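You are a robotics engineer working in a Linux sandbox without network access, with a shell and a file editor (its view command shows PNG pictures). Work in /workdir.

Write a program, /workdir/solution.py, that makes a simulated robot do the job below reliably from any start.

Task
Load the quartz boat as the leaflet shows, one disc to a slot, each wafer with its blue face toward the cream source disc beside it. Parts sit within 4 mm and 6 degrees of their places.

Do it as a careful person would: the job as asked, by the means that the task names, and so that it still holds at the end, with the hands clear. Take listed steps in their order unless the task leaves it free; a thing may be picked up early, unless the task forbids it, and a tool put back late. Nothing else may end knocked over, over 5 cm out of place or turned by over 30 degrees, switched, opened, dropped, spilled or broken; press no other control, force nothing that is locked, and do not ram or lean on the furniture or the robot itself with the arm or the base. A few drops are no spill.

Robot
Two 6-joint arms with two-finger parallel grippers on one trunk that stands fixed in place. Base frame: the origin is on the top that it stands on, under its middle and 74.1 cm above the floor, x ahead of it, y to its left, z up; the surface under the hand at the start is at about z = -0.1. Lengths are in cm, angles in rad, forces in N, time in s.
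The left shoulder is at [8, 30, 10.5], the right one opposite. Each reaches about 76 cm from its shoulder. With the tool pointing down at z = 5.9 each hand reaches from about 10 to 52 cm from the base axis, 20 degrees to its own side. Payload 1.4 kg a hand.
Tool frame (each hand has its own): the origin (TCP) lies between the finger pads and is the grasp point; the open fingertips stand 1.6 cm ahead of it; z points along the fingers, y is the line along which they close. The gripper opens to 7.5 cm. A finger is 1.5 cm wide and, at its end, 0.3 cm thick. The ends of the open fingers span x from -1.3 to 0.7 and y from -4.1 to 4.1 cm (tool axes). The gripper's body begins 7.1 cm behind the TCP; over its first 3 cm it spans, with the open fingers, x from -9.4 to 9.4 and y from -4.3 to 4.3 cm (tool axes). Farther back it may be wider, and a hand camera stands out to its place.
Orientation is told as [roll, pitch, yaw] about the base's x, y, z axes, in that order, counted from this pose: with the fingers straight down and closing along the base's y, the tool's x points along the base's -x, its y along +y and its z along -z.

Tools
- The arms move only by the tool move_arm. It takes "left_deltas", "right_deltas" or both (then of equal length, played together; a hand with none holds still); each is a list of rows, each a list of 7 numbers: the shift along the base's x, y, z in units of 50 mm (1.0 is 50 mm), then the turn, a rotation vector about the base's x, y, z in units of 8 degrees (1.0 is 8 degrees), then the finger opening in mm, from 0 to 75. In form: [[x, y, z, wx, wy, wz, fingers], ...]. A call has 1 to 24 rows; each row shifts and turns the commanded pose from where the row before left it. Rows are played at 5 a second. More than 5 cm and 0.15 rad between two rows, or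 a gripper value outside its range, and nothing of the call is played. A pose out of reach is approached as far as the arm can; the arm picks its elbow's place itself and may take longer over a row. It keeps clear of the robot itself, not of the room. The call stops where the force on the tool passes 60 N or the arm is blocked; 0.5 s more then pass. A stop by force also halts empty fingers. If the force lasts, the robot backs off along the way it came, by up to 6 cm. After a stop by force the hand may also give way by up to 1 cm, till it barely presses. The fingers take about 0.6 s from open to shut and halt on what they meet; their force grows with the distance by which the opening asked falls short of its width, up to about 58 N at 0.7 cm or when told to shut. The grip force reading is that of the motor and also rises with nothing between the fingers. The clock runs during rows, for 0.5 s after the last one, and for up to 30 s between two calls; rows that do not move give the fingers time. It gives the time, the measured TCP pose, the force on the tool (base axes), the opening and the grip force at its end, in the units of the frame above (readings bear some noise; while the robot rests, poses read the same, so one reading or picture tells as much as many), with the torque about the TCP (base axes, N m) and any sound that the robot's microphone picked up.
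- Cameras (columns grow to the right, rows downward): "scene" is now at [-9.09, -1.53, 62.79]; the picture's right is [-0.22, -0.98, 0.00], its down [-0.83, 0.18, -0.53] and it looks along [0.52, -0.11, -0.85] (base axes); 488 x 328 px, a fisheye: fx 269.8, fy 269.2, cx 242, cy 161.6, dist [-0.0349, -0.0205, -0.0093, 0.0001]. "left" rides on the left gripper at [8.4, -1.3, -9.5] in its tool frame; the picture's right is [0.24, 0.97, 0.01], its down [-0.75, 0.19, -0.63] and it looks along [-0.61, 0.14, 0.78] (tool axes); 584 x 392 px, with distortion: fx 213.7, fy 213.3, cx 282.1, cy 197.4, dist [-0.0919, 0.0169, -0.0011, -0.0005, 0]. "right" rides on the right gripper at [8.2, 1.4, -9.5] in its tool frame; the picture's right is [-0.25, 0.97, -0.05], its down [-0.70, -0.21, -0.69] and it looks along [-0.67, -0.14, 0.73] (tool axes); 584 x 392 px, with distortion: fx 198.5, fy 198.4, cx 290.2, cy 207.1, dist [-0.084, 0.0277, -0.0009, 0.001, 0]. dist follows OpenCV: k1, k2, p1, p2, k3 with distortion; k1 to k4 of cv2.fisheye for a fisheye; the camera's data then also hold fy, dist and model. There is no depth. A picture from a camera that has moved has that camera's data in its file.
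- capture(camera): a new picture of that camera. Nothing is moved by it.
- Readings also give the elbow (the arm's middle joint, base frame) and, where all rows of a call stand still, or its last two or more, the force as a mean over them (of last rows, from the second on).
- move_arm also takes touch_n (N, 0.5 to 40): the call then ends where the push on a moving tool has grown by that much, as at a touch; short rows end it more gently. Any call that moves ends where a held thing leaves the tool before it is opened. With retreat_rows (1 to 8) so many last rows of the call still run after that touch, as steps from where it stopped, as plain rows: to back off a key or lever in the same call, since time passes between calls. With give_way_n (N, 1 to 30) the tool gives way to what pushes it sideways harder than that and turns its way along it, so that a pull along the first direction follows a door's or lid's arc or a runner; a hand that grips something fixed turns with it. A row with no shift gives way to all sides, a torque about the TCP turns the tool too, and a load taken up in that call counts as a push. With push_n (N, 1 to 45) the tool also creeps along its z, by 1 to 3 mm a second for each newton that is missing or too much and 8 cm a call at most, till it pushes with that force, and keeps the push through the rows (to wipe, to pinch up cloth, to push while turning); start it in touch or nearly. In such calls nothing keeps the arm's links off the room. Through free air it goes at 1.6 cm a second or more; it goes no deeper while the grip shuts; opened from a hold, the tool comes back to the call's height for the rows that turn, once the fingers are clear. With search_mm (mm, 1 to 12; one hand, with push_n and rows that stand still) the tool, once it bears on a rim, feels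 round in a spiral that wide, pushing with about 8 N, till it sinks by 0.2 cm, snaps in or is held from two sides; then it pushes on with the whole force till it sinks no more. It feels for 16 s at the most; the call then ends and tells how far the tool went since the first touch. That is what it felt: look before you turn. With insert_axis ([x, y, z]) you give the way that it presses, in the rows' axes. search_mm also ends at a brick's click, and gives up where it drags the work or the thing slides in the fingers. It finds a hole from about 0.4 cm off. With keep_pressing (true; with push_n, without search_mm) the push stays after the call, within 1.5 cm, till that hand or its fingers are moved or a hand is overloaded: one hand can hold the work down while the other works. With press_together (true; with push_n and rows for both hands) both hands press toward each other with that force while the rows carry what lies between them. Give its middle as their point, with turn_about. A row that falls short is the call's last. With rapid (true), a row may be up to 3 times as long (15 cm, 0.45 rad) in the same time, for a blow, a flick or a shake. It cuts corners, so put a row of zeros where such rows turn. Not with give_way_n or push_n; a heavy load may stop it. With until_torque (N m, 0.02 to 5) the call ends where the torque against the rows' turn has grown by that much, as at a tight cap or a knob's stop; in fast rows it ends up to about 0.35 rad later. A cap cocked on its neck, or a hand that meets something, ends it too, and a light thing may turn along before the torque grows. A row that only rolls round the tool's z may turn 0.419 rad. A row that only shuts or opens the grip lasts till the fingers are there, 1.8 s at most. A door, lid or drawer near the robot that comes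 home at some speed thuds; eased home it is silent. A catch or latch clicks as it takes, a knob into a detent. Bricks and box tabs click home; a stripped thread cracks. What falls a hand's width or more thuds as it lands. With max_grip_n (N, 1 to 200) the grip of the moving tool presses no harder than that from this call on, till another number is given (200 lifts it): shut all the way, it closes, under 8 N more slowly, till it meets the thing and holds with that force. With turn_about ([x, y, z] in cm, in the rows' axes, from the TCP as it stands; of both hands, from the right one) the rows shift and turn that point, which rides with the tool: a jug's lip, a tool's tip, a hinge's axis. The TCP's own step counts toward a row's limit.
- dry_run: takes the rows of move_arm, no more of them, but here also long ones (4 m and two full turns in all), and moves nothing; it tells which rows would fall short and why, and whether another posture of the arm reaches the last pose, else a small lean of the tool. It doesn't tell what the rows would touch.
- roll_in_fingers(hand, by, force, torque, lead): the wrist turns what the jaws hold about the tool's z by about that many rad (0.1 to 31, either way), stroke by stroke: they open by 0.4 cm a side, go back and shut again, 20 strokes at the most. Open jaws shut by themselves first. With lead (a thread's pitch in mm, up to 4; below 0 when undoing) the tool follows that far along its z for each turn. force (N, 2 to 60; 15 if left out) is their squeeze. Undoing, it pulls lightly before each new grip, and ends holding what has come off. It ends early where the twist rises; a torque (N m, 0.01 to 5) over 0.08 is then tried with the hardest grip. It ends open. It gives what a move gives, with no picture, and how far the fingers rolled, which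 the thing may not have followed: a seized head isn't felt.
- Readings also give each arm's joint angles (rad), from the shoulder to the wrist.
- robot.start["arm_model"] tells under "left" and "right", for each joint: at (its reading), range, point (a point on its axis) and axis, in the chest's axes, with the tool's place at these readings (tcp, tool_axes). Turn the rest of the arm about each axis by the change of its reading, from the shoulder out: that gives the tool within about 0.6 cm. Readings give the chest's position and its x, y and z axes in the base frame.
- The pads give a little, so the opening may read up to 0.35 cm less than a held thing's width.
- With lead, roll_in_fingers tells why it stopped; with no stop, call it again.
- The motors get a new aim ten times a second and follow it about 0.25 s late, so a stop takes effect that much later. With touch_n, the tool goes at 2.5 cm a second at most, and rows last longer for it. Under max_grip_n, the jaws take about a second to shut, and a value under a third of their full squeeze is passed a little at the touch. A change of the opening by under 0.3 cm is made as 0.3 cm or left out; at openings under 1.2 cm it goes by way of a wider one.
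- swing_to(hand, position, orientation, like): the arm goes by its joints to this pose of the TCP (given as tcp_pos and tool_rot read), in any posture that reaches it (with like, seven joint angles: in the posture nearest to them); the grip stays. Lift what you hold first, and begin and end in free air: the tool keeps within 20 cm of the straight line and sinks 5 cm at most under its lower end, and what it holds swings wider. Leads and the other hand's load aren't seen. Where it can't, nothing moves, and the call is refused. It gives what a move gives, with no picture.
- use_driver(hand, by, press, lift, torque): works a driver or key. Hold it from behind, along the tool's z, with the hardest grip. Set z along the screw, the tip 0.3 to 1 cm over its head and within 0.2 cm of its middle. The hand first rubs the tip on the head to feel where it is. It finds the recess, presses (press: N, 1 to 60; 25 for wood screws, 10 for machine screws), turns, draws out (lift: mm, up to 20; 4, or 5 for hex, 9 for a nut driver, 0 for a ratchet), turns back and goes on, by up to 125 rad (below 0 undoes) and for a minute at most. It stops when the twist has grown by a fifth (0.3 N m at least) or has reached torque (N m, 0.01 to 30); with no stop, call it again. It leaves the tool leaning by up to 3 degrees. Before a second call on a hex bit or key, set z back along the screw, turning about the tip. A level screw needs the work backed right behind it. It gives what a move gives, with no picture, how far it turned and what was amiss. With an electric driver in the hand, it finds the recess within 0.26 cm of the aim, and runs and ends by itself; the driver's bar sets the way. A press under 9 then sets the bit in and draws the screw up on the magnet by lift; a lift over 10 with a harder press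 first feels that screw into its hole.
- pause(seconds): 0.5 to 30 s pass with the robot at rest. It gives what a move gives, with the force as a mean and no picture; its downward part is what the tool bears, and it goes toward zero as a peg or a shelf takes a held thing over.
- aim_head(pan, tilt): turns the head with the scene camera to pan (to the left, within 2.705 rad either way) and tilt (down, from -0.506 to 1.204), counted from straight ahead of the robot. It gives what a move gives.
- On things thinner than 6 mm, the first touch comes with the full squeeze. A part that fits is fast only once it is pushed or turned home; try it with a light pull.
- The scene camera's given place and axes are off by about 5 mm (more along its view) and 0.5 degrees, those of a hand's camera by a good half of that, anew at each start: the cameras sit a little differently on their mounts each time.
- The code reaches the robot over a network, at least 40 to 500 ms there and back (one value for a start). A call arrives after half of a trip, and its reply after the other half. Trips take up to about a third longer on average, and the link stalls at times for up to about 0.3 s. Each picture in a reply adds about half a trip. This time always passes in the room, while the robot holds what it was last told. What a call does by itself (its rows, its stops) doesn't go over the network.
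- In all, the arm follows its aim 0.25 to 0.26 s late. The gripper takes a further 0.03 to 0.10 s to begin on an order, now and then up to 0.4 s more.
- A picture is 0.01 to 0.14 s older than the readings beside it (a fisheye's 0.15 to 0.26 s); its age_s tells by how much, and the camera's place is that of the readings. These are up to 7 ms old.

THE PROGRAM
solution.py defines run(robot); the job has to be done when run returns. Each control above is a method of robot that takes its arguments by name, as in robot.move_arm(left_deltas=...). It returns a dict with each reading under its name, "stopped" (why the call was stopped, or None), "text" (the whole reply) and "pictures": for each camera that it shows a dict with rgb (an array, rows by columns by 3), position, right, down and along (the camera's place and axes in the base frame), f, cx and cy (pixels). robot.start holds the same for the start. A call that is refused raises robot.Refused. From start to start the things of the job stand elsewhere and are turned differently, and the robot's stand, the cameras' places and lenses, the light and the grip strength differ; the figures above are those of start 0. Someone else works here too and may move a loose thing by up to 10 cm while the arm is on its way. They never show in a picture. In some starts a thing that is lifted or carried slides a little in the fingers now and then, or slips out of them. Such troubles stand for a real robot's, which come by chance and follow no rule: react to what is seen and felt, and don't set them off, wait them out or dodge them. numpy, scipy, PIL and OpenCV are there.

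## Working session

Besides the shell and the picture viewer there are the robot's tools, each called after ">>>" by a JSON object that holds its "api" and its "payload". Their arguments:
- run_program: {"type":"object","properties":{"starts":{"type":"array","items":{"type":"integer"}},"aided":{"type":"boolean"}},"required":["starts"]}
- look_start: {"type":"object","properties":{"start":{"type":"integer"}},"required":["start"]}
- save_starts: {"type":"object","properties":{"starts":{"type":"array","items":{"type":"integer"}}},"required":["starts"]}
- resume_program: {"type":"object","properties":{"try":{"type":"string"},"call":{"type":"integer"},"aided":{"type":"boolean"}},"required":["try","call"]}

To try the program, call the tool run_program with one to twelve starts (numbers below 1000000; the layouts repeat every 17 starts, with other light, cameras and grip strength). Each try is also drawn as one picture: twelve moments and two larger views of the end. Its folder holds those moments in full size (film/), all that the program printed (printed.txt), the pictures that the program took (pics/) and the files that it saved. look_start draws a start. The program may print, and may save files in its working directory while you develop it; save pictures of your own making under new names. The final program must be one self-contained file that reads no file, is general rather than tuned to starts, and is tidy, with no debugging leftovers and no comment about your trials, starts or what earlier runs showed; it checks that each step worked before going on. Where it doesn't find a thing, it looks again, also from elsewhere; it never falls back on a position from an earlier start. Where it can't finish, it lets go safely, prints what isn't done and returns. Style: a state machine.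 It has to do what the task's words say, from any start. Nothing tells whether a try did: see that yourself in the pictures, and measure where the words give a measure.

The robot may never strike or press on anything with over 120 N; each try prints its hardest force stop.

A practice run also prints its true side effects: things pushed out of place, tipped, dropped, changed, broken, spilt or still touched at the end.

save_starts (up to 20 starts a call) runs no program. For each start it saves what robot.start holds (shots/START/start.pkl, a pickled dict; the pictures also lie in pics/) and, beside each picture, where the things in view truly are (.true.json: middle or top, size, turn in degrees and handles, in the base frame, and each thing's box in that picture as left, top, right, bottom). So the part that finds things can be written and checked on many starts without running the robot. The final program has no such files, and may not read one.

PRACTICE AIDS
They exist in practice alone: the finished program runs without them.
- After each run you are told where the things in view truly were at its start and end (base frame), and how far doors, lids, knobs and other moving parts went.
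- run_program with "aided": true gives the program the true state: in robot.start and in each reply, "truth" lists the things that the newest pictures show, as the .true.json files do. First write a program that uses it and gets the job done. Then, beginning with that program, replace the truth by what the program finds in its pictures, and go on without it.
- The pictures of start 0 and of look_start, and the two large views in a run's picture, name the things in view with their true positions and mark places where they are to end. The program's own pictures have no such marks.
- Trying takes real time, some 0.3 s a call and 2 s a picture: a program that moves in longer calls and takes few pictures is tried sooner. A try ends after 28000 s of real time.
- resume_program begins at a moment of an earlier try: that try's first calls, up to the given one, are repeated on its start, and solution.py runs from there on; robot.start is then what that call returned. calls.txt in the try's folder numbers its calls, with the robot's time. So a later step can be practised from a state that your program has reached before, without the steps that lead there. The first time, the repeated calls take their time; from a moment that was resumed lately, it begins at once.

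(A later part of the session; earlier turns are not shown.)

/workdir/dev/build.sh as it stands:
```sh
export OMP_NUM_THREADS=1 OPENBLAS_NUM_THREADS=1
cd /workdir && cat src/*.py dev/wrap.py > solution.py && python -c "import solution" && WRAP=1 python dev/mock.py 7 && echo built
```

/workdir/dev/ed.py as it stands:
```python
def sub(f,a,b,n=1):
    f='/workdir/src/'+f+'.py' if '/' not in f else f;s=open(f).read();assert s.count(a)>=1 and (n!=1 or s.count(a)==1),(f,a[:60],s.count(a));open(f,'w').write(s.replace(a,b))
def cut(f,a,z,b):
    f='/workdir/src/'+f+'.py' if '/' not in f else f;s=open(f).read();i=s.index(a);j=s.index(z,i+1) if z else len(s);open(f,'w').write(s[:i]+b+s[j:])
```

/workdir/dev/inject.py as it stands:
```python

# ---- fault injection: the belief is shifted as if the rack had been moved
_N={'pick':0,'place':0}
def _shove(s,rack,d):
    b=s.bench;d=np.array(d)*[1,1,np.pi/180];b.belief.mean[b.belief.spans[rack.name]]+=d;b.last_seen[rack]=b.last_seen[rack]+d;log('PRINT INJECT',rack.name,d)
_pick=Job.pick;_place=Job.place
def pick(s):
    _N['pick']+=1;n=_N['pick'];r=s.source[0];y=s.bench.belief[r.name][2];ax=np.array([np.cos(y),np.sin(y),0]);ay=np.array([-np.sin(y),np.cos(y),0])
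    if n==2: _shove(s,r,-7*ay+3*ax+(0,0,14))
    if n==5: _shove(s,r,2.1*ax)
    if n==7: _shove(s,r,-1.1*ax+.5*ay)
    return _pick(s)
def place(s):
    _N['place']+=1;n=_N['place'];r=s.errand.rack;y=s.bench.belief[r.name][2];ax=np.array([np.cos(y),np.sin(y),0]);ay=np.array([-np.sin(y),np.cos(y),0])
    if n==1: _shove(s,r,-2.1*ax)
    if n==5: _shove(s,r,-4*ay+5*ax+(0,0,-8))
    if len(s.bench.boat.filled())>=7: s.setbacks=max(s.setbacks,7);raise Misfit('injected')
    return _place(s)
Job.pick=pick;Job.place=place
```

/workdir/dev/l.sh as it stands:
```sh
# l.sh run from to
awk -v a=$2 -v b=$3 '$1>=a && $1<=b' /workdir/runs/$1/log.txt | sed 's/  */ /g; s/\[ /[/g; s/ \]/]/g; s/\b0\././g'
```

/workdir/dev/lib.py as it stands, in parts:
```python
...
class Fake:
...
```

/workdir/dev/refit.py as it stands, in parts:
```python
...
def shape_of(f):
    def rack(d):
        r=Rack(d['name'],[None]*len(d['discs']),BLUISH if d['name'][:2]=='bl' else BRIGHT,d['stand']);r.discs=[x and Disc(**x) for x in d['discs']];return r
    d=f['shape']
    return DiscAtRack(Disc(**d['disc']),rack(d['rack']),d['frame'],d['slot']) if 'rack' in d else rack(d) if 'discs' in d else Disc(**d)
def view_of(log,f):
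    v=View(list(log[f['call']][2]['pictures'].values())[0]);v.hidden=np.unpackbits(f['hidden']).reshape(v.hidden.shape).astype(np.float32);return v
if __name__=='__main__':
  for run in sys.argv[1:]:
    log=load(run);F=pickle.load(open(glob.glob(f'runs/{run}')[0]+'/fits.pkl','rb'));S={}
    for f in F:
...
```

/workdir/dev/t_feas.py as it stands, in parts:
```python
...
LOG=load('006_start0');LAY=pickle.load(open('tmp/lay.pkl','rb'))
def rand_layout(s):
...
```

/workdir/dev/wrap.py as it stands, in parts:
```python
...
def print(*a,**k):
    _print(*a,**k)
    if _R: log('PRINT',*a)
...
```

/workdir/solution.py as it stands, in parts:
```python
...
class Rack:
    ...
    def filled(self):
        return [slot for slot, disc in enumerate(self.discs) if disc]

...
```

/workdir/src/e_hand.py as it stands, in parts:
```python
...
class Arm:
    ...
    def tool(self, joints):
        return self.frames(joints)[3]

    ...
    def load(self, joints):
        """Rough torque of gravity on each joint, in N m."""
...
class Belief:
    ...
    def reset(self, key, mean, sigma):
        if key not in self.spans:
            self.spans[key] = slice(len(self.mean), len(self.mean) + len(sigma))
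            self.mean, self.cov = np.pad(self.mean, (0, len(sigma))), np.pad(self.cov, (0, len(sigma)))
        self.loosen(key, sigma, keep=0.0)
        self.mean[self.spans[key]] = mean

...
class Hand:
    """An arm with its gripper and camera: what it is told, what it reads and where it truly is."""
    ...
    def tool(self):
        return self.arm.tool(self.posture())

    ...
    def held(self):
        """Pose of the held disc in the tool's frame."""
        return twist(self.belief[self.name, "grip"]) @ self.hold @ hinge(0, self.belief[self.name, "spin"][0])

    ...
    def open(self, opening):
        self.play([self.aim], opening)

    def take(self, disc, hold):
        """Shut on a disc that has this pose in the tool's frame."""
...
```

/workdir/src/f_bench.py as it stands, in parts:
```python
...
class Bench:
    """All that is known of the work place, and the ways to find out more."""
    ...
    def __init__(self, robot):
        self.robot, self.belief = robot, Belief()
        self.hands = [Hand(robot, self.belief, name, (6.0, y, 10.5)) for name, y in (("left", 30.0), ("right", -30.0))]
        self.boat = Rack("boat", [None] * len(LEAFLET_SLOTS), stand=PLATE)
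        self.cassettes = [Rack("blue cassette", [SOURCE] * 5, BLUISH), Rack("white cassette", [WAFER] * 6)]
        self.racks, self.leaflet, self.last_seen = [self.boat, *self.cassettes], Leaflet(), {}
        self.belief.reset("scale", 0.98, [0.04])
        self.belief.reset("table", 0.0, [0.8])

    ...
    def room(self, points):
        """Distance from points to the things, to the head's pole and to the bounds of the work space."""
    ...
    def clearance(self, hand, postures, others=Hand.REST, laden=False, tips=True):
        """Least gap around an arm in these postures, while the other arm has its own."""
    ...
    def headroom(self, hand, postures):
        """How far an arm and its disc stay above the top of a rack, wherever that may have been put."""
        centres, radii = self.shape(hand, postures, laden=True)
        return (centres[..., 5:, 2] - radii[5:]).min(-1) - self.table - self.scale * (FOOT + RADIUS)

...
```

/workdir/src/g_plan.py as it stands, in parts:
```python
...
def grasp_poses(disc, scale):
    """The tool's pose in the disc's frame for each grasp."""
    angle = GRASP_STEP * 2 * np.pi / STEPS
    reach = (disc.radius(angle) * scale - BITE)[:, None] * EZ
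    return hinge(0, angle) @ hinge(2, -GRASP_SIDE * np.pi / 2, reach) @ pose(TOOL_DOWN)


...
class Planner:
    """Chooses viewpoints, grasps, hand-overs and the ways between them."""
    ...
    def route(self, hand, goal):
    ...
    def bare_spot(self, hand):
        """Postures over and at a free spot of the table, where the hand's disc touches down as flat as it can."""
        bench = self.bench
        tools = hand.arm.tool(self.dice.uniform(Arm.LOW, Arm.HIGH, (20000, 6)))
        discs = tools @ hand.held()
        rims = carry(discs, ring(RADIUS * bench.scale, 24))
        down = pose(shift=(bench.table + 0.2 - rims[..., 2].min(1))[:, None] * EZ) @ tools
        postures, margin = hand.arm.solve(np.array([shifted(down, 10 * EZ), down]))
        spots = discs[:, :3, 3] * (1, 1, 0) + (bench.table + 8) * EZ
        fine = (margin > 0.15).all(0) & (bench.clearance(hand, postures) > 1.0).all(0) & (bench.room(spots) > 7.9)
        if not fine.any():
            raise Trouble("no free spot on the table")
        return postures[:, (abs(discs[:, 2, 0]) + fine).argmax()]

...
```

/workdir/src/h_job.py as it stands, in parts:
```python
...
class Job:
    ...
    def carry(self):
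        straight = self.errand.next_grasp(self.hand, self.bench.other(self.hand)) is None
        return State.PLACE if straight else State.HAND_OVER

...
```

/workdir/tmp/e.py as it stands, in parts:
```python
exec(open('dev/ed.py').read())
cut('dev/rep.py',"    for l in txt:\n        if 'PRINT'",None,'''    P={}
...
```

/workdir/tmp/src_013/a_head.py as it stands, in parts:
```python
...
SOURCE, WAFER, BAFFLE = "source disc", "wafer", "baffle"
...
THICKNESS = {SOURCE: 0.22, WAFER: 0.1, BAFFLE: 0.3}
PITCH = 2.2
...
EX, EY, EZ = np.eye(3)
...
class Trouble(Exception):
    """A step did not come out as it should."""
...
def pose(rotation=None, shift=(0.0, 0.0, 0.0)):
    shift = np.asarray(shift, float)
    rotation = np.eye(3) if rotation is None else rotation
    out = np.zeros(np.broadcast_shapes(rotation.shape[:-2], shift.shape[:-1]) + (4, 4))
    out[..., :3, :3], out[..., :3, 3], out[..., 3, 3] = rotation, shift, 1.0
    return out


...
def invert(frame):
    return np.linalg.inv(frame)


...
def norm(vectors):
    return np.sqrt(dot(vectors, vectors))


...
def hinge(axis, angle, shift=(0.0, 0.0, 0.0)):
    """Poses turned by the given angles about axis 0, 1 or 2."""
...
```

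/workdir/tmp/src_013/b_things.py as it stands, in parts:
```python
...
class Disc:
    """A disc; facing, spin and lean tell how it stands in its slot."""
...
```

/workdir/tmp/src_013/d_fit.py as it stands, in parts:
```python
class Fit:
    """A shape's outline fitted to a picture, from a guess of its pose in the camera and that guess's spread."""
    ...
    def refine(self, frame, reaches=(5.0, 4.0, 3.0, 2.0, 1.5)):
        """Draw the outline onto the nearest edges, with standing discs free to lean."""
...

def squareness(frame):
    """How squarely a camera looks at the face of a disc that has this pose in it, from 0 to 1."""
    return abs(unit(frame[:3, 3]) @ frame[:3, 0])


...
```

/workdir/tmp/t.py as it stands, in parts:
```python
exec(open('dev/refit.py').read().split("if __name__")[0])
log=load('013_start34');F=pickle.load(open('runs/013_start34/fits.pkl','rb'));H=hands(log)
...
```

```bash
cd /workdir && export OMP_NUM_THREADS=1 OPENBLAS_NUM_THREADS=1 && for r in 5 6 10 15; do echo "--- $r"; for c in $(grep 'INJECT' runs/016_start$r/log.txt | cut -d' ' -f1); do sh dev/l.sh 016_start$r $c $((c+12)) | grep -v ' off \|source disc\|wafer\|grip\|leans\|exam\|CHOOSE\|CARRY\|RECOVER\|LOCATE\|array' | sed -n '/INJECT/,$p' | head -7 | cut -c1-100; done; done
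```

```text
--- 5
83 PRINT INJECT boat [.12 2.1 -.]
83 == PLACE right 77 ('blue cassette', 1) -> 8
87 fit r boat 88 .62 m 54 chi .6 [-.07 -.01 .02 -.02 -.04 -.05]
87 fit r boat 88 .62 m 54 chi .5 [-.06 -.04 -. -.02 -.05 -.05]
88 fit l boat 76 .76 m 54 chi 1.8 [.06 -.09 -.22 .2 -.02 .06]
88 fit l boat 77 .76 m 58 chi .8 [-.02 -.06 -.19 .24 -.02 .02]
91 fit r boat 136 .70 m 94 chi .8 [-.04 -.05 -.13 .09 .04 -.04]
204 PRINT INJECT blue cassette [-7.43 1.66 .24]
204 == PICK right 77 ('blue cassette', 2) -> 2
207 fit r blue cassette 21 .12 m 2 chi .8 [-.13 -.05 -.04 .07 -.11 -.05]
207 fit r blue cassette 31 .17 m 3 chi 1.4 [.02 -.02 -1.01 .36 .05 .]
207 PRINT Setback in PICK: the blue cassette is not where it was
214 == SURVEY
214 == IDENTIFY
315 PRINT INJECT boat [-4.27 -4.77 -.14]
315 == PLACE right 77 ('blue cassette', 3) -> 2
319 fit r boat 11 .15 m 1 chi 1.0 [-.12 -.15 .09 .06 -.09 -.05]
319 fit r boat 12 .16 m 2 chi .6 [-.04 -.06 .03 .08 -.16 -.02]
320 fit l boat 16 .11 m 1 chi 1.0 [.17 .01 .09 -.05 .16 .04]
320 fit l boat 16 .11 m 1 chi 1.0 [.03 .05 .42 .01 .27 -.03]
320 PRINT Setback in PLACE: the boat is not where it was
402 PRINT INJECT white cassette [.7 -1.98 .]
402 == PICK left 78 ('white cassette', 0) -> 7
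405 fit l white cassette 155 .66 m 100 chi 1.1 [-.16 .1 .14 -.09 -.08 -.08]
405 fit l white cassette 152 .64 m 97 chi .8 [-.11 .1 .21 -.09 -.09 -.06]
408 fit l white cassette 154 .64 m 98 chi 1.0 [-.07 .06 .14 -.08 .03 -.04]
408 fit l white cassette 154 .64 m 97 chi .7 [-.1 .06 .16 -.08 .03 -.04]
411 fit l white cassette 155 .64 m 99 chi .6 [-.07 .02 -.07 .03 -.03 -.01]
485 PRINT INJECT white cassette [.1 1.2 .]
485 == PICK left 77 ('white cassette', 2) -> 4
488 fit l white cassette 34 .17 m 6 chi .4 [.02 -.01 -.06 .04 -.01 .]
488 fit l white cassette 130 .63 m 65 chi 4.1 [-.21 .21 .07 -1.08 -.52 -.09]
490 fit l white cassette 131 .64 m 81 chi 1.5 [.07 .12 .24 -.1 .03 .03]
490 fit l white cassette 132 .63 m 83 chi 1.1 [.08 .11 .31 -.12 .02 .04]
494 fit l white cassette 128 .59 m 74 chi 1.2 [-.12 .16 .1 -.06 -.05 -.07]
--- 6
85 PRINT INJECT boat [.28 2.08 -.]
85 == PLACE right 78 ('blue cassette', 1) -> 8
89 fit r boat 75 .77 m 57 chi .6 [.02 -.02 .12 -.04 -.03 .01]
89 fit r boat 75 .77 m 57 chi .2 [.01 -. .16 -.04 -.03 .01]
90 fit l boat 117 .83 m 96 chi 1.1 [-.11 -.03 -.04 .08 -.1 -.05]
93 fit r boat 142 .75 m 105 chi 1.2 [.06 -.12 -.18 .07 .11 -.01]
93 fit r boat 141 .74 m 103 chi .9 [.05 -.14 -.21 .06 .11 -.02]
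147 PRINT INJECT blue cassette [-6.45 -4.04 .24]
147 == PICK right 78 ('blue cassette', 2) -> 8
151 fit r blue cassette 21 .12 m 2 chi .7 [.11 -.04 .02 -. .06 .05]
151 fit r blue cassette 30 .16 m 3 chi 1.3 [.03 -.04 -1.38 -.04 .11 .01]
151 PRINT Setback in PICK: the blue cassette is not where it was
158 == SURVEY
158 == IDENTIFY
280 PRINT INJECT white cassette [-1.26 -1.68 .]
280 == PICK left 78 ('white cassette', 0) -> 9
283 fit l white cassette 171 .80 m 135 chi 1.2 [-.12 -.23 -.01 .07 -.06 -.07]
283 fit l white cassette 171 .80 m 135 chi 1.3 [-.11 -.25 -.03 .06 -.06 -.06]
285 fit l white cassette 173 .71 m 123 chi .4 [-.01 -.04 -. .01 .02 -.01]
285 fit l white cassette 170 .71 m 120 chi .3 [-.03 -.04 .01 .01 .02 -.01]
289 fit l white cassette 175 .73 m 126 chi 1.1 [-.06 -.1 -.13 .05 -.01 -.05]
309 PRINT INJECT boat [-4.61 -4.44 -.14]
309 == PLACE right 132 ('white cassette', 0) -> 9
316 fit r boat 21 .15 m 2 chi .8 [.04 .15 .05 -.08 . .07]
316 fit r boat 26 .18 m 2 chi 1.6 [.04 .02 1.84 -.11 .06 .03]
317 fit l boat 4 .04 m 0 chi .4 [.04 -.05 -.03 .03 -.01 .04]
317 fit l boat 10 .09 m -1 chi 1.4 [.14 -.08 .55 .13 .32 .08]
317 PRINT Setback in PLACE: the boat is not where it was
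455 PRINT INJECT white cassette [1.06 .58 .]
455 == PICK left 78 ('white cassette', 2) -> 6
459 fit l white cassette 30 .16 m 4 chi 1.0 [-.12 -.14 -.01 .08 -.07 -.05]
459 fit l white cassette 127 .68 m 65 chi 4.6 [-.16 -.39 .07 1.14 -.63 -.1]
462 fit l white cassette 167 .81 m 131 chi 2.1 [.04 -.05 -.22 .17 .08 .03]
462 fit l white cassette 167 .81 m 135 chi .9 [.03 .01 -.22 .18 .08 .03]
465 fit l white cassette 178 .81 m 143 chi 1.0 [-.04 -.07 -.08 .07 -.03 .]
--- 10
91 PRINT INJECT boat [.1 2.1 -.]
91 == PLACE left 11 ('blue cassette', 1) -> 2
95 fit l boat 116 .71 m 82 chi .8 [-.05 .02 .07 -.02 .01 -.05]
95 fit l boat 116 .71 m 82 chi .7 [-.09 .06 .1 -.01 .01 -.06]
96 fit r boat 117 .76 m 86 chi 1.5 [-.11 .03 .15 -.14 -.19 -.04]
96 fit r boat 121 .79 m 95 chi .8 [-.11 -.02 .14 -.15 -.19 -.05]
100 fit l boat 142 .72 m 103 chi .6 [-.12 . .01 -.03 -.06 -.04]
214 PRINT INJECT blue cassette [-6.76 -3.5 .24]
214 == PICK left 11 ('blue cassette', 2) -> 2
216 PRINT Setback in PICK: no free way for the left arm
223 == SURVEY
223 == IDENTIFY
225 fit l boat 200 .97 m 191 chi 1.7 [-.06 -.09 1.9 -.93 -1.06 -.01]
310 PRINT INJECT boat [-4.25 -4.79 -.14]
310 == PLACE left 9 ('blue cassette', 3) -> 5
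314 fit l boat 30 .21 m 6 chi .8 [-.04 -.06 -.04 .08 -.05 -.01]
314 fit l boat 37 .25 m 9 chi .7 [.04 .01 .22 .15 -.07 .02]
315 fit r boat 14 .11 m -3 chi 2.1 [.29 .29 -.08 -.1 .24 .21]
315 fit r boat 7 .06 m -1 chi 1.3 [.08 .14 1.02 -.16 .07 .12]
315 PRINT Setback in PLACE: the boat is not where it was
394 PRINT INJECT white cassette [.9 -1.9 .]
394 == PICK left 78 ('white cassette', 0) -> 1
398 fit l white cassette 158 .73 m 113 chi 1.5 [-.16 -.02 .25 -.16 -.12 -.09]
398 fit l white cassette 157 .72 m 112 chi 1.1 [-.12 -.06 .25 -.17 -.13 -.08]
401 fit l white cassette 174 .71 m 123 chi .6 [-.01 .05 .1 -.03 -.03 -.]
401 fit l white cassette 175 .72 m 125 chi .5 [.02 .07 .14 -.04 -.03 -.]
405 fit l white cassette 174 .70 m 118 chi 1.8 [-.04 .05 -.18 .17 -.04 -.05]
496 PRINT INJECT white cassette [-.02 1.21 .]
496 == PICK left 75 ('white cassette', 2) -> 3
500 fit l white cassette 42 .21 m 7 chi 1.2 [-.2 -. -.06 .01 -.12 -.06]
500 fit l white cassette 142 .67 m 79 chi 4.0 [-.15 -.08 .23 1.03 -.55 -.05]
503 fit l white cassette 126 .58 m 68 chi 2.3 [-.16 -.04 -.29 .24 -.08 -.08]
503 fit l white cassette 129 .59 m 75 chi 1.3 [-.11 .05 -.22 .26 -.09 -.06]
505 fit l white cassette 132 .58 m 77 chi .7 [.06 .03 -.05 .04 .02 .03]
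--- 15
82 PRINT INJECT boat [-.24 2.09 -.]
82 == PLACE right 78 ('blue cassette', 1) -> 5
85 fit r boat 82 .77 m 62 chi 1.0 [.01 .15 .01 -.11 .01 -.01]
85 fit r boat 81 .76 m 61 chi .6 [-.03 .03 -.13 -.13 .03 -.02]
86 fit l boat 141 .82 m 108 chi 2.7 [-.13 .27 -.27 -.04 -.16 -.27]
86 fit l boat 136 .78 m 96 chi 3.1 [-.09 .2 -.29 .48 -.17 -.25]
90 fit r boat 146 .71 m 102 chi 1.0 [-.01 -.01 -.14 .1 -. -.]
211 PRINT INJECT blue cassette [-6.81 -3.42 .24]
211 == PICK right 78 ('blue cassette', 2) -> 2
214 fit r blue cassette 21 .13 m 2 chi .6 [-.07 .03 -.11 .01 -.07 -.03]
214 fit r blue cassette 33 .19 m 5 chi 1.2 [-.03 .08 -.57 -.31 -.07 -.02]
214 PRINT Setback in PICK: the blue cassette is not where it was
221 == SURVEY
221 == IDENTIFY
301 PRINT INJECT boat [-3.4 -5.43 -.14]
301 == PLACE right 78 ('blue cassette', 3) -> 2
305 fit r boat 19 .17 m 2 chi 1.2 [.17 .07 -.11 .02 .11 .07]
305 fit r boat 23 .21 m 4 chi .8 [.05 .03 .53 .05 .16 .02]
306 fit l boat 15 .11 m 0 chi 1.1 [.19 -.11 -.02 .04 .11 .09]
306 fit l boat 11 .08 m -1 chi 1.5 [.01 .01 1.73 .02 .07 -.01]
306 PRINT Setback in PLACE: the boat is not where it was
390 PRINT INJECT white cassette [-.39 -2.06 .]
390 == PICK left 76 ('white cassette', 0) -> 1
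393 fit l white cassette 156 .63 m 97 chi .9 [-.04 -.08 -.13 .08 -.05 -.02]
393 fit l white cassette 163 .66 m 106 chi 1.1 [-.06 -.06 -.77 .02 -.07 -.05]
396 fit l white cassette 162 .65 m 104 chi 1.3 [-.05 -.08 .12 .06 .01 -.03]
396 fit l white cassette 162 .64 m 103 chi .9 [-.05 -.04 .35 .08 .02 -.04]
399 fit l white cassette 170 .69 m 116 chi 1.1 [-.03 .01 .27 -.04 .02 -.01]
516 PRINT INJECT white cassette [.7 .99 .]
516 == PICK left 77 ('white cassette', 2) -> 6
519 fit l white cassette 54 .26 m 4 chi 3.3 [-.48 .14 -.06 -.05 -.34 -.16]
519 fit l white cassette 118 .55 m 49 chi 4.1 [-.01 -.16 .46 1.02 -.44 .01]
522 fit l white cassette 131 .61 m 78 chi 1.4 [.01 -.08 -.15 .11 -.04 .03]
522 fit l white cassette 131 .61 m 80 chi .7 [.03 -.05 -.14 .12 -.04 .03]
526 fit l white cassette 123 .58 m 68 chi 2.0 [-.01 -.07 -.37 .16 -.06 .01]
```

```bash
cd /workdir && export OMP_NUM_THREADS=1 OPENBLAS_NUM_THREADS=1 && cat dev/refit.py | head -30; cat > dev/t_alias.py <<'E'
exec(open('dev/refit.py').read().split("if __name__")[0])
for run in sys.argv[1:]:
    log=load(run);F=pickle.load(open(glob.glob(f'runs/{run}')[0]+'/fits.pkl','rb'));best={}
    inj=[int(l.split()[0]) for l in open(glob.glob(f'runs/{run}')[0]+'/log.txt') if 'INJECT' in l]
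    for f in F:
        if f['name'] in THICKNESS or f['name']=='fingers' or f['support']<.42: continue
        if f['call'] not in best or f['merit']>best[f['call']]['merit']+8: best[f['call']]=f
    R=[];t0=time.time()
    for c,f in best.items():
        if inj and not any(0<c-i<10 for i in inj): continue
        v=view_of(log,f);sh=shape_of(f['shape']);S=np.diag(np.repeat([.003,.08],3)**2)
        m=[Fit(v,sh,fr,S).refine(fr,(2.5,1.5)) for fr in f['frame']@pose(shift=np.arange(-2,3)[:,None]*PITCH*EX)];k=max((0,1,3,4),key=lambda i:m[i].merit)
        R.append((round(m[k].merit-m[2].merit),round(m[2].merit),round(m[k].support-m[2].support,2),c,k-2))
    print(run,len(R),round(time.time()-t0),*[' '.join(map(str,r))+' |' for r in (R if inj else sorted(R)[-5:])])
E
(python dev/t_alias.py 016_start5 016_start6 016_start10 016_start15 015_start34 015_start35 013_start47 > tmp/m1.txt 2>&1 & python dev/t_alias.py 015_start36 015_start37 013_start62 013_start38 > tmp/m2.txt 2>&1; wait); cat tmp/m1.txt tmp/m2.txt
```

```text
exec(open('dev/lib.py').read())
def shape_of(f):
    def rack(d):
        r=Rack(d['name'],[None]*len(d['discs']),BLUISH if d['name'][:2]=='bl' else BRIGHT,d['stand']);r.discs=[x and Disc(**x) for x in d['discs']];return r
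    d=f['shape']
    return DiscAtRack(Disc(**d['disc']),rack(d['rack']),d['frame'],d['slot']) if 'rack' in d else rack(d) if 'discs' in d else Disc(**d)
def view_of(log,f):
    v=View(list(log[f['call']][2]['pictures'].values())[0]);v.hidden=np.unpackbits(f['hidden']).reshape(v.hidden.shape).astype(np.float32);return v
if __name__=='__main__':
  for run in sys.argv[1:]:
    log=load(run);F=pickle.load(open(glob.glob(f'runs/{run}')[0]+'/fits.pkl','rb'));S={}
    for f in F:
        if f['name']=='fingers': continue
        v=view_of(log,f);sh=shape_of(f);g=locate(v,sh,f['guesses'],f['spread'])
        off=pose(shift=(.8,0,0)) if f['name'] in THICKNESS else twist([0,0,.1,1.1,1.5,0])
        b=locate(v,sh,[f['guesses'][0]@off],f['spread'])
        S.setdefault(f['name'],[]).append((f['call'],f['support'],g.support,g.count,b.support,v.grain))
    for k,a in S.items():
        a=np.array(a);p=lambda c:np.percentile(a[:,c],[0,10,50,90,100]);print(k,len(a),'old',p(1)[:3],'new',p(2)[:3],'n',p(3)[:3],'false',p(4)[2:],'worst',a[a[:,2].argsort()[:3],0],'grain',p(5)[2])
Traceback (most recent call last):
  File "/workdir/dev/t_alias.py", line 11, in <module>
    v=view_of(log,f);sh=shape_of(f['shape']);S=np.diag(np.repeat([.003,.08],3)**2)
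                        ~~~~~~~~^^^^^^^^^^^^
  File "<string>", line 5, in shape_of
KeyError: 'shape'
Traceback (most recent call last):
  File "/workdir/dev/t_alias.py", line 11, in <module>
    v=view_of(log,f);sh=shape_of(f['shape']);S=np.diag(np.repeat([.003,.08],3)**2)
                        ~~~~~~~~^^^^^^^^^^^^
  File "<string>", line 5, in shape_of
KeyError: 'shape'
```

```bash
cd /workdir && export OMP_NUM_THREADS=1 OPENBLAS_NUM_THREADS=1 && sed -i "s/shape_of(f\['shape'\])/shape_of(f)/" dev/t_alias.py && (python dev/t_alias.py 016_start5 016_start6 016_start10 016_start15 015_start34 015_start35 013_start47 > tmp/m1.txt 2>&1 & python dev/t_alias.py 015_start36 015_start37 013_start62 013_start38 > tmp/m2.txt 2>&1; wait); cat tmp/m1.txt tmp/m2.txt
```

```text
016_start5 10 1 43 58 0.21 87 1 | 38 60 0.15 88 1 | 65 95 0.23 91 1 | 0 50 0.0 92 1 | 36 99 0.1 405 -1 | 5 99 0.01 408 -1 | 2 98 0.02 411 -1 | -7 78 -0.03 488 1 | -10 76 -0.03 490 1 | -15 75 -0.04 494 1 |
016_start6 9 0 39 57 0.22 89 1 | 44 97 0.12 90 1 | 56 104 0.16 93 1 | 0 87 0.0 94 1 | 40 128 0.08 283 -1 | 30 129 0.08 285 -1 | 9 125 0.03 289 -1 | -40 113 -0.1 459 1 | -34 110 -0.11 462 1 |
016_start10 8 0 34 95 0.16 95 1 | 23 96 0.15 96 1 | 52 105 0.21 100 1 | 32 119 0.08 398 -1 | 12 128 0.04 401 -1 | 17 78 0.05 500 -1 | 9 78 0.06 503 -1 | 7 76 0.05 505 -1 |
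016_start15 9 0 36 64 0.17 85 1 | 46 112 0.13 86 1 | 75 107 0.25 90 1 | 18 50 0.14 91 1 | 37 88 0.1 393 -1 | 30 102 0.09 396 -1 | 9 120 0.03 399 -1 | -7 71 -0.04 519 -1 | -1 66 0.01 522 -1 |
015_start34 203 13 -3 37 0.01 758 1 | -1 82 -0.0 104 1 | -1 92 -0.0 99 1 | -1 93 -0.0 96 1 | 0 78 0.0 108 -1 |
015_start35 202 14 -1 65 -0.01 665 2 | -1 67 -0.01 661 -1 | 7 126 0.02 683 1 | 8 58 0.05 668 2 | 12 56 0.06 658 -1 |
013_start47 202 14 -23 85 -0.18 549 -2 | -21 77 -0.09 205 -1 | -12 118 -0.03 627 2 | -8 138 0.01 594 -1 | -1 85 0.01 208 -1 |
015_start36 206 14 -15 110 -0.06 66 1 | 0 64 0.0 101 1 | 0 67 0.0 98 -1 | 0 77 0.0 94 -1 | 8 100 0.03 70 1 |
015_start37 192 12 -19 84 -0.15 97 1 | -18 22 -0.45 169 -1 | -17 26 -0.39 538 -1 | -15 21 -0.41 535 1 | -13 94 -0.03 643 -2 |
013_start62 220 15 -11 69 -0.1 99 -1 | -9 77 -0.08 95 -1 | -8 38 -0.05 615 1 | -6 40 -0.05 618 1 | -4 29 -0.13 133 -1 |
013_start38 190 12 -9 46 0.02 602 1 | -8 68 -0.13 86 1 | 0 28 0.0 93 1 | 0 28 0.0 96 1 | 0 34 0.0 90 1 |
```

```bash
cd /workdir && export OMP_NUM_THREADS=1 OPENBLAS_NUM_THREADS=1 && python - <<'E'
exec(open('dev/ed.py').read())
sub('d_fit','''def squareness(''','''def miscounted(fit):
    """Whether a rack fits its picture clearly better some slots farther along its rods."""
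    spread = np.diag(np.repeat([0.003, 0.08], 3) ** 2)
    merits = [Fit(fit.view, fit.shape, frame, spread).refine(frame, (2.5, 1.5)).merit
              for frame in fit.frame @ pose(shift=np.arange(-4, 5)[:, None] * PITCH * EX)]
    return max(merits) > merits[4] + 20


def squareness(''')
sub('f_bench','''        if fit:
            self.last_seen''','''        if fit and miscounted(fit):
            raise Trouble(f"the {rack.name} has been moved")
        if fit:
            self.last_seen''')
E
cat > dev/t_lay2.py <<'E'
exec(open('dev/t_feas.py').read().split("if __name__")[0])
for s in (5,6,10,15,1,3):
    L=dict(rand_layout(s));B=Bench(Fake(LOG));P=Planner(B)
    if 'leaflet' not in L: L['leaflet']=(*carry(hinge(2,np.radians(L['boat'][2]),(*L['boat'][:2],0)),(0,15,0))[:2],L['boat'][2])
    for t,k in zip((B.boat,*B.cassettes,B.leaflet),('boat','b','w','leaflet')): B.belief.reset(t.name,[*L[k][:2],np.radians(L[k][2])],[1,1,.1])
    B.belief.reset('scale',L['s'],[.01]);B.belief.reset('table',L['z'],[1])
    for h in B.hands: h.joints=Hand.REST;h.load=h.arm.load(h.joints)
    for h in B.hands:
        h.play=lambda *a,**k:0;h.take(Disc(WAFER),invert(grasp_poses(Disc(WAFER),B.scale)[5]));o,d=P.bare_spot(h);D=h.arm.tool(d)@h.held()
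        try: r=len(P.route(h,o))
        except Trouble: r='NO'
        print(s,h.name,o,d,D[:3,3],D[2,0].round(2),B.clearance(h,o,laden=True).round(1),B.headroom(h,o).round(1),r);h.disc=None
E
python dev/t_lay2.py | sed 's/  */ /g'
```

```text
5 left [-2.29 0.55 1.64 -0.14 -0.37 -1.52] [-2.29 0.75 1.76 -0.46 -0.37 -1.52] [-43.45 -8.32 1.42] -0.89 2.9 -1.0 NO
5 right [ 1.12 0.44 1.8 -0.1 0.84 -1.81] [ 1.12 0.66 1.93 -0.44 0.84 -1.81] [19.4 27.21 1.21] -0.91 1.4 -1.0 1
6 left [-2.29 0.55 1.64 -0.14 -0.37 -1.52] [-2.29 0.75 1.76 -0.45 -0.37 -1.52] [-43.53 -8.36 1.47] -0.89 2.9 -1.2 NO
6 right [ 2.29 0.65 1.59 -0.36 0.1 -1.3 ] [ 2.29 0.86 1.68 -0.66 0.1 -1.3 ] [-37.29 22.33 1.26] -0.91 2.2 -1.2 NO
10 left [2. 0.35 1.83 0.75 1.19 0.22] [2. 0.54 1.99 0.39 1.19 0.22] [-25.9 52.23 1.6 ] 0.93 1.4 -1.1 3
10 right [-0.34 -0.12 2.45 -0.16 0.86 0.97] [-0.34 0.24 2.62 -0.69 0.86 0.97] [ 44.57 -24.35 1.73] 0.92 2.9 -1.1 1
15 left [-2.29 0.54 1.63 -0.11 -0.37 -1.52] [-2.29 0.73 1.76 -0.43 -0.37 -1.52] [-43.59 -8.39 2.2 ] -0.89 2.9 -1.4 NO
15 right [-2.08 -0.36 2.6 0.02 -0.95 -0.9 ] [-2.08 0.06 2.82 -0.62 -0.95 -0.9 ] [-23.78 -44.21 1.83] -0.93 4.0 -1.4 NO
1 left [-2.29 0.55 1.64 -0.14 -0.37 -1.52] [-2.29 0.75 1.76 -0.46 -0.37 -1.52] [-43.59 -8.38 1.4 ] -0.89 2.9 -1.4 NO
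1 right [-2.08 -0.34 2.62 -0.02 -0.95 -0.9 ] [-2.08 0.11 2.83 -0.68 -0.95 -0.9 ] [-23.78 -44.21 1.03] -0.93 8.2 -1.4 3
3 left [ 2.3 -0.51 2.6 0.52 -1.06 -0.64] [ 2.3 -0.14 2.88 -0.12 -1.06 -0.64] [ 8.63 56.53 1.51] -0.91 4.2 -1.1 3
3 right [-0.34 -0.11 2.46 -0.18 0.86 0.97] [-0.34 0.26 2.63 -0.71 0.86 0.97] [ 44.6 -24.33 1.34] 0.92 2.9 -1.1 3
```

```bash
cd /workdir && export OMP_NUM_THREADS=1 OPENBLAS_NUM_THREADS=1 && python - <<'E'
exec(open('dev/ed.py').read())
sub('g_plan','''        fine = (margin > 0.15).all(0) & (bench.clearance(hand, postures) > 1.0).all(0) & (bench.room(spots) > 7.9)
''','''        fine = (margin > 0.15).all(0) & (bench.clearance(hand, postures) > 1.0).all(0)
        fine &= (bench.room(spots) > 7.9) & (spots[:, 0] > 10) & (abs(spots[:, 1]) < 45)
''')
sub('g_plan','''postures[:, (abs(discs[:, 2, 0]) + fine).argmax()]''','''postures[:, (abs(discs[:, 2, 0]) - 0.05 * norm(postures[0] - Hand.REST) + 2 * fine).argmax()]''')
E
python dev/t_lay2.py | sed 's/  */ /g'
```

```text
5 left [-1.45 0.17 2.11 -0.23 0.2 1.26] [-1.45 0.42 2.26 -0.64 0.2 1.26] [ 20.73 -20.9 1.58] 0.87 2.9 -1.0 1
5 right [ 0.65 -0.36 2.53 0.14 0.84 0.89] [ 0.65 -0.01 2.78 -0.45 0.84 0.89] [17.78 1.24 1.45] 0.89 5.8 -1.0 1
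6 left [-0.94 -0.21 2.35 0.22 -0.71 -1.09] [-0.94 0.05 2.59 -0.28 -0.71 -1.09] [12.29 -6.88 1.93] -0.84 4.1 -1.1 1
6 right [ 0.63 -0.44 2.46 0.6 0.89 0.86] [ 0.63 -0.19 2.76 0.05 0.89 0.86] [12.77 -2.28 2.05] 0.82 4.2 -1.2 1
10 left [-0.94 -0.22 2.33 0.25 -0.71 -1.09] [-0.94 0.03 2.58 -0.25 -0.71 -1.09] [12.3 -6.83 2.49] -0.84 4.2 -1.0 1
10 right [ 0.03 -0.05 2.4 -0.35 0.07 1.45] [ 0.03 0.3 2.56 -0.86 0.07 1.45] [ 53.36 -22.77 1.88] 0.91 4.7 -1.1 1
15 left [-1.45 0.15 2.09 -0.19 0.2 1.26] [-1.45 0.4 2.26 -0.6 0.2 1.26] [ 20.78 -21.04 2.36] 0.87 3.0 -1.4 3
15 right [1.12 0.09 2. 0.19 0.52 0.99] [ 1.12 0.27 2.22 -0.22 0.52 0.99] [13.49 16.62 2.8 ] 0.82 3.1 -1.3 1
1 left [ 0.1 -0.19 2.34 0.02 -0.31 -1.2 ] [ 0.1 0.08 2.58 -0.48 -0.31 -1.2 ] [48.36 23.96 1.89] -0.83 3.7 -1.3 3
1 right [ 1.14 0.77 1.13 0.22 -0.22 1.52] [ 1.14 0.89 1.34 -0.1 -0.22 1.52] [35.59 33.49 1.8 ] 0.84 5.4 -1.3 3
3 left [-1.33 0.79 1.19 0.06 0.61 0.8 ] [-1.33 0.92 1.35 -0.24 0.61 0.8 ] [ 35.56 -29.18 2.22] 0.82 3.8 -1.1 3
3 right [-0.34 -0.11 2.46 -0.18 0.86 0.97] [-0.34 0.26 2.63 -0.71 0.86 0.97] [ 44.6 -24.33 1.34] 0.92 2.9 -1.1 3
```

```bash
cd /workdir && export OMP_NUM_THREADS=1 OPENBLAS_NUM_THREADS=1 && python - <<'E'
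exec(open('dev/ed.py').read())
sub('g_plan','''(spots[:, 0] > 10) & (abs(spots[:, 1]) < 45)''','''(abs(spots[:, :2] - (25, 0)) < (15, 45)).all(1)''')
sub('dev/inject.py','''filled())>=7:''','''filled())>=7 and (r is s.bench.boat or s.bench.belief['boat'][1]<0):''')
E
sh dev/build.sh && cat dev/inject.py >> solution.py && python -c "exec(open('solution.py').read())"
```

```text
The boat is loaded as the leaflet shows.
built
```

>>> {"api": "run_program", "payload": {"starts": [5,10,15,7], "aided": true}}

```text
start 5: the program ran to its end; ended at 3373 s after 1289 calls; force stops 0; side effects: none; picture: runs/017_start5/film.png
truly, at the start (base frame, cm): carbide baffle middle [30.1, -37.7, 5.0], turned -35.0 degrees; device wafer middle [36.8, 26.3, 4.9], turned 21.0 degrees; source disc middle [31.3, -36.0, 5.0], turned -35.0 degrees; device wafer middle [36.1, 28.3, 4.9], turned 21.0 degrees; device wafer middle [35.4, 30.2, 4.9], turned 21.0 degrees; source disc middle [32.4, -34.3, 5.0], turned -35.0 degrees; device wafer middle [34.6, 32.1, 4.9], turned 21.0 degrees; device wafer middle [33.9, 34.1, 4.9], turned 21.0 degrees; source disc middle [33.6, -32.6, 5.0], turned -35.0 degrees; device wafer middle [33.2, 36.0, 4.9], turned 21.0 degrees; carbide baffle middle [34.8, -30.9, 5.0], turned -35.0 degrees; transfer cassette middle [35.0, 31.1, 1.4], turned -69.0 degrees; transfer cassette middle [32.4, -34.3, 1.4], turned -125.0 degrees; quartz boat middle [36.3, -4.2, 2.2], turned -93.0 degrees; leaflet middle [63.1, 0.3, 11.6], turned -82.0 degrees; wafer carrier middle [65.9, -60.2, -0.2], turned -90.0 degrees
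truly, at the end (base frame, cm): carbide baffle middle [30.1, -37.7, 5.0], turned -35.0 degrees; device wafer middle [36.8, 26.3, 4.9], turned 21.0 degrees; device wafer middle [36.1, 28.2, 4.9], turned 21.0 degrees; device wafer middle [35.4, 30.2, 4.9], turned 21.0 degrees; source disc middle [46.7, 2.6, 5.7], turned -4.0 degrees; device wafer middle [33.5, -32.7, 5.0], turned 145.0 degrees; source disc middle [45.8, -9.8, 5.7], turned -4.0 degrees; device wafer middle [33.7, -32.5, 4.9], turned 144.0 degrees; carbide baffle middle [34.9, -30.9, 5.0], turned -35.0 degrees; transfer cassette middle [35.0, 31.1, 1.4], turned -69.0 degrees; transfer cassette middle [32.5, -34.3, 1.4], turned -125.0 degrees
Setback in PLACE: the boat has been moved
Setback in PICK: the blue cassette is not where it was
Setback in PICK: the white cassette has been moved
Setback in PLACE: the boat is not where it was
The wafer is no longer in the left hand.
The discs in the racks are not all that the leaflet shows.
Setback in PLACE: the right hand does not line up
Setback in PLACE: the boat is not where it was
The discs in the racks are not all that the leaflet shows.
Setback in PLACE: the boat is not where it was
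The discs in the racks are not all that the leaflet shows.
Setback in PLACE: the right hand does not line up
The discs in the racks are not all that the leaflet shows.
Setback in PLACE: the boat is not where it was
The discs in the racks are not all that the leaflet shows.
Setback in PLACE: the boat is not where it was
The discs in the racks are not all that the leaflet shows.
Setback in PLACE: the boat is not where it was
The discs in the racks are not all that the leaflet shows.
Setback in PLACE: the right hand does not line up
The discs in the racks are not all that the leaflet shows.
Setback in PLACE: the right hand does not line up
Not done: slot 1 of the boat does not hold its baffle as the leaflet shows.
Not done: slot 2 of the boat does not hold its wafer as the leaflet shows.
Not done: slot 4 of the boat does not hold its wafer as the leaflet shows.
Not done: slot 5 of the boat does not hold its wafer as the leaflet shows.
Not done: slot 7 of the boat does not hold its wafer as the leaflet shows.
Not done: slot 8 of the boat does not hold its wafer as the leaflet shows.
Not done: slot 10 of the boat does not hold its wafer as the leaflet shows.
Not done: slot 11 of the boat does not hold its baffle as the leaflet shows.

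start 10: the program ran to its end; ended at 1750 s after 730 calls; force stops 0; side effects: none; picture: runs/017_start10/film.png
truly, at the start (base frame, cm): carbide baffle middle [30.0, -15.1, 5.7], turned 2.0 degrees; device wafer middle [42.7, 46.3, 5.6], turned 23.0 degrees; source disc middle [29.9, -13.1, 5.7], turned 2.0 degrees; device wafer middle [41.9, 48.3, 5.6], turned 23.0 degrees; device wafer middle [41.0, 50.2, 5.6], turned 23.0 degrees; source disc middle [29.9, -11.0, 5.7], turned 2.0 degrees; device wafer middle [40.2, 52.1, 5.6], turned 23.0 degrees; device wafer middle [39.4, 54.0, 5.6], turned 23.0 degrees; source disc middle [29.8, -8.9, 5.7], turned 2.0 degrees; device wafer middle [38.6, 55.9, 5.6], turned 23.0 degrees; carbide baffle middle [29.8, -6.8, 5.7], turned 2.0 degrees; transfer cassette middle [40.6, 51.2, 2.1], turned -67.0 degrees; transfer cassette middle [29.9, -11.0, 2.1], turned -88.0 degrees; wafer carrier middle [63.3, -39.5, 0.4], turned -92.0 degrees; quartz boat middle [36.4, 17.8, 2.9], turned -95.0 degrees; cleanroom wipe middle [17.9, -60.6, 11.8], its own corners [[25.8, -53.3, 11.8], [11.0, -52.8, 11.8], [10.2, -67.5, 11.8], [24.9, -67.9, 12.3]], 100% lying open
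truly, at the end (base frame, cm): carbide baffle middle [30.0, -15.1, 5.7], turned 2.0 degrees; device wafer middle [42.7, 46.3, 5.6], turned 23.0 degrees; source disc middle [36.6, 19.3, 6.5], turned 174.0 degrees; device wafer middle [29.8, -8.9, 5.6], turned 2.0 degrees; device wafer middle [37.0, 23.5, 6.4], turned 175.0 degrees; source disc middle [36.0, 13.1, 6.5], turned 172.0 degrees; device wafer middle [36.4, 17.3, 6.4], turned 175.0 degrees; device wafer middle [36.2, 15.1, 6.4], turned -5.0 degrees; source disc middle [37.1, 25.5, 6.5], turned 171.0 degrees; device wafer middle [37.3, 27.7, 6.4], turned -5.0 degrees; carbide baffle middle [29.8, -6.7, 5.7], turned 2.0 degrees; quartz boat middle [36.4, 17.8, 2.9], turned -95.0 degrees; leaflet middle [59.8, 22.7, 12.9], turned -90.0 degrees
Setback in PLACE: the boat has been moved
Setback in PICK: no free way for the left arm
Setback in PICK: the white cassette has been moved
Setback in PLACE: the boat is not where it was
Setback in PLACE: injected
Setback in PLACE: the right hand has no place to watch from
Not done: slot 1 of the boat does not hold its baffle as the leaflet shows.
Not done: slot 5 of the boat does not hold its wafer as the leaflet shows.
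Not done: slot 10 of the boat does not hold its wafer as the leaflet shows.
Not done: slot 11 of the boat does not hold its baffle as the leaflet shows.

start 15: the program ran to its end; ended at 1510 s after 720 calls; force stops 0; side effects: db wafer2 is still touched; picture: runs/017_start15/film.png
truly, at the start (base frame, cm): carbide baffle middle [39.9, -42.1, 6.0], turned 3.0 degrees; device wafer middle [26.8, 14.1, 5.9], turned -10.0 degrees; source disc middle [39.8, -40.0, 6.0], turned 3.0 degrees; device wafer middle [27.1, 16.2, 5.9], turned -10.0 degrees; device wafer middle [27.5, 18.3, 5.9], turned -10.0 degrees; source disc middle [39.7, -37.9, 6.0], turned 3.0 degrees; device wafer middle [27.9, 20.4, 5.9], turned -10.0 degrees; device wafer middle [28.3, 22.5, 5.9], turned -10.0 degrees; source disc middle [39.6, -35.7, 6.0], turned 3.0 degrees; device wafer middle [28.7, 24.6, 5.9], turned -10.0 degrees; carbide baffle middle [39.4, -33.6, 6.0], turned 3.0 degrees; transfer cassette middle [39.7, -37.9, 2.2], turned -87.0 degrees; transfer cassette middle [27.7, 19.3, 2.2], turned -100.0 degrees; quartz boat middle [33.5, -9.4, 3.0], turned -83.0 degrees; swab tub middle [60.4, 54.1, 6.4], turned -135.0 degrees; leaflet middle [62.6, 1.3, 13.8], turned -86.0 degrees
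truly, at the end (base frame, cm): carbide baffle middle [39.9, -42.1, 6.0], turned 3.0 degrees; device wafer middle [26.7, 14.1, 5.9], turned -10.0 degrees; source disc middle [32.6, -1.1, 6.8], turned 7.0 degrees; device wafer middle [31.9, 30.6, 41.4], turned 166.0 degrees; device wafer middle [34.4, -16.1, 6.7], turned -173.0 degrees; source disc middle [33.4, -7.6, 6.8], turned 7.0 degrees; device wafer middle [33.6, -9.7, 6.7], turned -173.0 degrees; source disc middle [34.2, -14.0, 6.8], turned 7.0 degrees; device wafer middle [32.9, -3.4, 6.7], turned -173.0 degrees; carbide baffle middle [39.4, -33.6, 6.0], turned 3.0 degrees; transfer cassette middle [27.7, 19.4, 2.3], turned -100.0 degrees; transfer cassette middle [39.7, -37.9, 2.2], turned -87.0 degrees
Setback in PLACE: the boat has been moved
Setback in PICK: the blue cassette is not where it was
Setback in PICK: the white cassette has been moved
Setback in PLACE: the boat is not where it was
Setback in PLACE: injected
Setback in PLACE: injected
Setback in PLACE: injected
Setback in LAY_DOWN: the left arm was halted (left hand out of reach, approached as far as the arm can)
Not done: slot 1 of the boat does not hold its baffle as the leaflet shows.
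Not done: slot 5 of the boat does not hold its wafer as the leaflet shows.
Not done: slot 8 of the boat does not hold its wafer as the leaflet shows.
Not done: slot 11 of the boat does not hold its baffle as the leaflet shows.

start 7: the program ran to its end; ended at 1738 s after 650 calls; force stops 0; side effects: none; picture: runs/017_start7/film.png
truly, at the start (base frame, cm): carbide baffle middle [39.7, -9.5, 5.9], turned 163.0 degrees; device wafer middle [11.1, 49.5, 5.8], turned -29.0 degrees; source disc middle [40.3, -7.5, 5.9], turned 163.0 degrees; device wafer middle [12.1, 51.3, 5.8], turned -29.0 degrees; device wafer middle [13.0, 53.1, 5.8], turned -29.0 degrees; source disc middle [40.9, -5.6, 5.9], turned 163.0 degrees; device wafer middle [14.0, 54.9, 5.8], turned -29.0 degrees; device wafer middle [15.0, 56.7, 5.8], turned -29.0 degrees; source disc middle [42.2, -1.7, 5.9], turned 163.0 degrees; device wafer middle [16.0, 58.5, 5.8], turned -29.0 degrees; carbide baffle middle [41.6, -3.6, 5.9], turned 163.0 degrees; quartz boat middle [31.3, 26.7, 3.1], turned -83.0 degrees; leaflet middle [55.8, 30.2, 12.7], turned -92.0 degrees; transfer cassette middle [40.9, -5.6, 2.3], turned -107.0 degrees; cleanroom wipe middle [30.0, -53.9, 12.0], its own corners [[36.2, -45.1, 12.0], [21.7, -47.8, 12.1], [24.0, -62.3, 12.0], [38.4, -59.5, 12.6]], 100% lying open; wafer carrier middle [69.9, -23.5, 0.7], turned -80.0 degrees
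truly, at the end (base frame, cm): carbide baffle middle [39.7, -9.5, 5.9], turned 163.0 degrees; device wafer middle [11.1, 49.6, 5.8], turned -29.0 degrees; source disc middle [31.2, 28.2, 6.7], turned -173.0 degrees; device wafer middle [15.2, -12.7, 0.0], turned 158.0 degrees; device wafer middle [30.2, 36.3, 6.5], turned 7.0 degrees; source disc middle [30.5, 34.3, 6.7], turned -173.0 degrees; device wafer middle [31.7, 24.0, 6.5], turned 7.0 degrees; device wafer middle [31.0, 30.2, 6.5], turned 7.0 degrees; source disc middle [32.0, 22.1, 6.7], turned -173.0 degrees; device wafer middle [30.7, 32.2, 6.5], turned -173.0 degrees; carbide baffle middle [41.6, -3.6, 5.9], turned 163.0 degrees; cleanroom wipe middle [30.0, -53.9, 12.0], its own corners [[36.2, -45.1, 12.0], [21.7, -47.8, 12.1], [24.0, -62.3, 12.0], [38.4, -59.5, 12.6]], 100% lying open; quartz boat middle [31.4, 26.6, 3.1], turned -83.0 degrees; leaflet middle [55.8, 30.2, 12.7], turned -92.0 degrees
Setback in PLACE: the boat has been moved
Setback in PICK: the blue cassette is not where it was
Setback in PICK: the white cassette has been moved
Setback in PLACE: the boat is not where it was
Setback in PLACE: injected
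Setback in PLACE: the right hand has no place to watch from
Setback in PLACE: the right hand has no place to watch from
Not done: slot 1 of the boat does not hold its baffle as the leaflet shows.
Not done: slot 7 of the boat does not hold its wafer as the leaflet shows.
Not done: slot 10 of the boat does not hold its wafer as the leaflet shows.
Not done: slot 11 of the boat does not hold its baffle as the leaflet shows.
```

```bash
cd /workdir && export OMP_NUM_THREADS=1 OPENBLAS_NUM_THREADS=1 && cat > dev/track.py <<'E'
exec(open('dev/lib.py').read())
log=pickle.load(open(glob.glob('runs/'+sys.argv[1])[0]+'/log.pkl','rb'));last={}
for c,(n,k,o) in enumerate(log):
    for t in o.get('truth') or []:
        if t['name'] in('quartz boat','transfer cassette','leaflet'):
            key=t['name'][:6]+str(round(t['size'][0]));v=np.array([*t['centre'],t['yaw']/5])
            if key not in last or abs(v-last[key][0]).max()>.45: print(c,'(last seen',last.get(key,(0,0))[1],')',key,t['centre'],t['yaw']);last[key]=[v,c]
            last[key][1]=c
E
python dev/track.py 017_start5; grep 'PRINT\|== P\|== H' runs/017_start5/log.txt | sed -n '14,44p' | cut -c1-100
```

```text
0 (last seen 0 ) transf14 [35.0, 31.1, 1.4] -69.0
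0 (last seen 0 ) transf12 [32.4, -34.3, 1.4] -125.0
0 (last seen 0 ) quartz28 [36.3, -4.2, 2.2] -93.0
0 (last seen 0 ) leafle40 [63.1, 0.3, 11.6] -82.0
545 (last seen 544 ) quartz28 [45.6, -5.0, 2.1] -93.0
292 == PICK left 78 ('white cassette', 0) -> 7
295 PRINT Setback in PICK: the white cassette has been moved
332 == PICK left 79 ('white cassette', 0) -> 1
349 PRINT INJECT boat [-4.3  -4.75 -0.14]
349 == PLACE left 79 ('white cassette', 0) -> 1
353 PRINT Setback in PLACE: the boat is not where it was
361 PRINT The wafer is no longer in the left hand.
434 PRINT The discs in the racks are not all that the leaflet shows.
434 PRINT INJECT white cassette [0.1 1.2 0. ]
434 == PICK left 80 ('white cassette', 1) -> 4
451 == PLACE left 80 ('white cassette', 1) -> 4
478 == PICK left 82 ('white cassette', 2) -> 6
495 == HAND_OVER left 82 ('white cassette', 2) -> 6
510 == PLACE right 61 ('white cassette', 2) -> 6
541 PRINT Setback in PLACE: the right hand does not line up
552 == PLACE right 61 ('white cassette', 2) -> 9
556 PRINT Setback in PLACE: the boat is not where it was
627 PRINT The discs in the racks are not all that the leaflet shows.
627 == PLACE right 61 ('white cassette', 2) -> 9
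636 PRINT Setback in PLACE: the boat is not where it was
713 PRINT The discs in the racks are not all that the leaflet shows.
713 == PLACE right 61 ('white cassette', 2) -> 9
743 PRINT Setback in PLACE: the right hand does not line up
857 PRINT The discs in the racks are not all that the leaflet shows.
857 == PLACE right 61 ('white cassette', 2) -> 9
869 PRINT Setback in PLACE: the boat is not where it was
945 PRINT The discs in the racks are not all that the leaflet shows.
945 == PLACE right 61 ('white cassette', 2) -> 9
955 PRINT Setback in PLACE: the boat is not where it was
1031 PRINT The discs in the racks are not all that the leaflet shows.
1031 == PLACE right 61 ('white cassette', 2) -> 9
```

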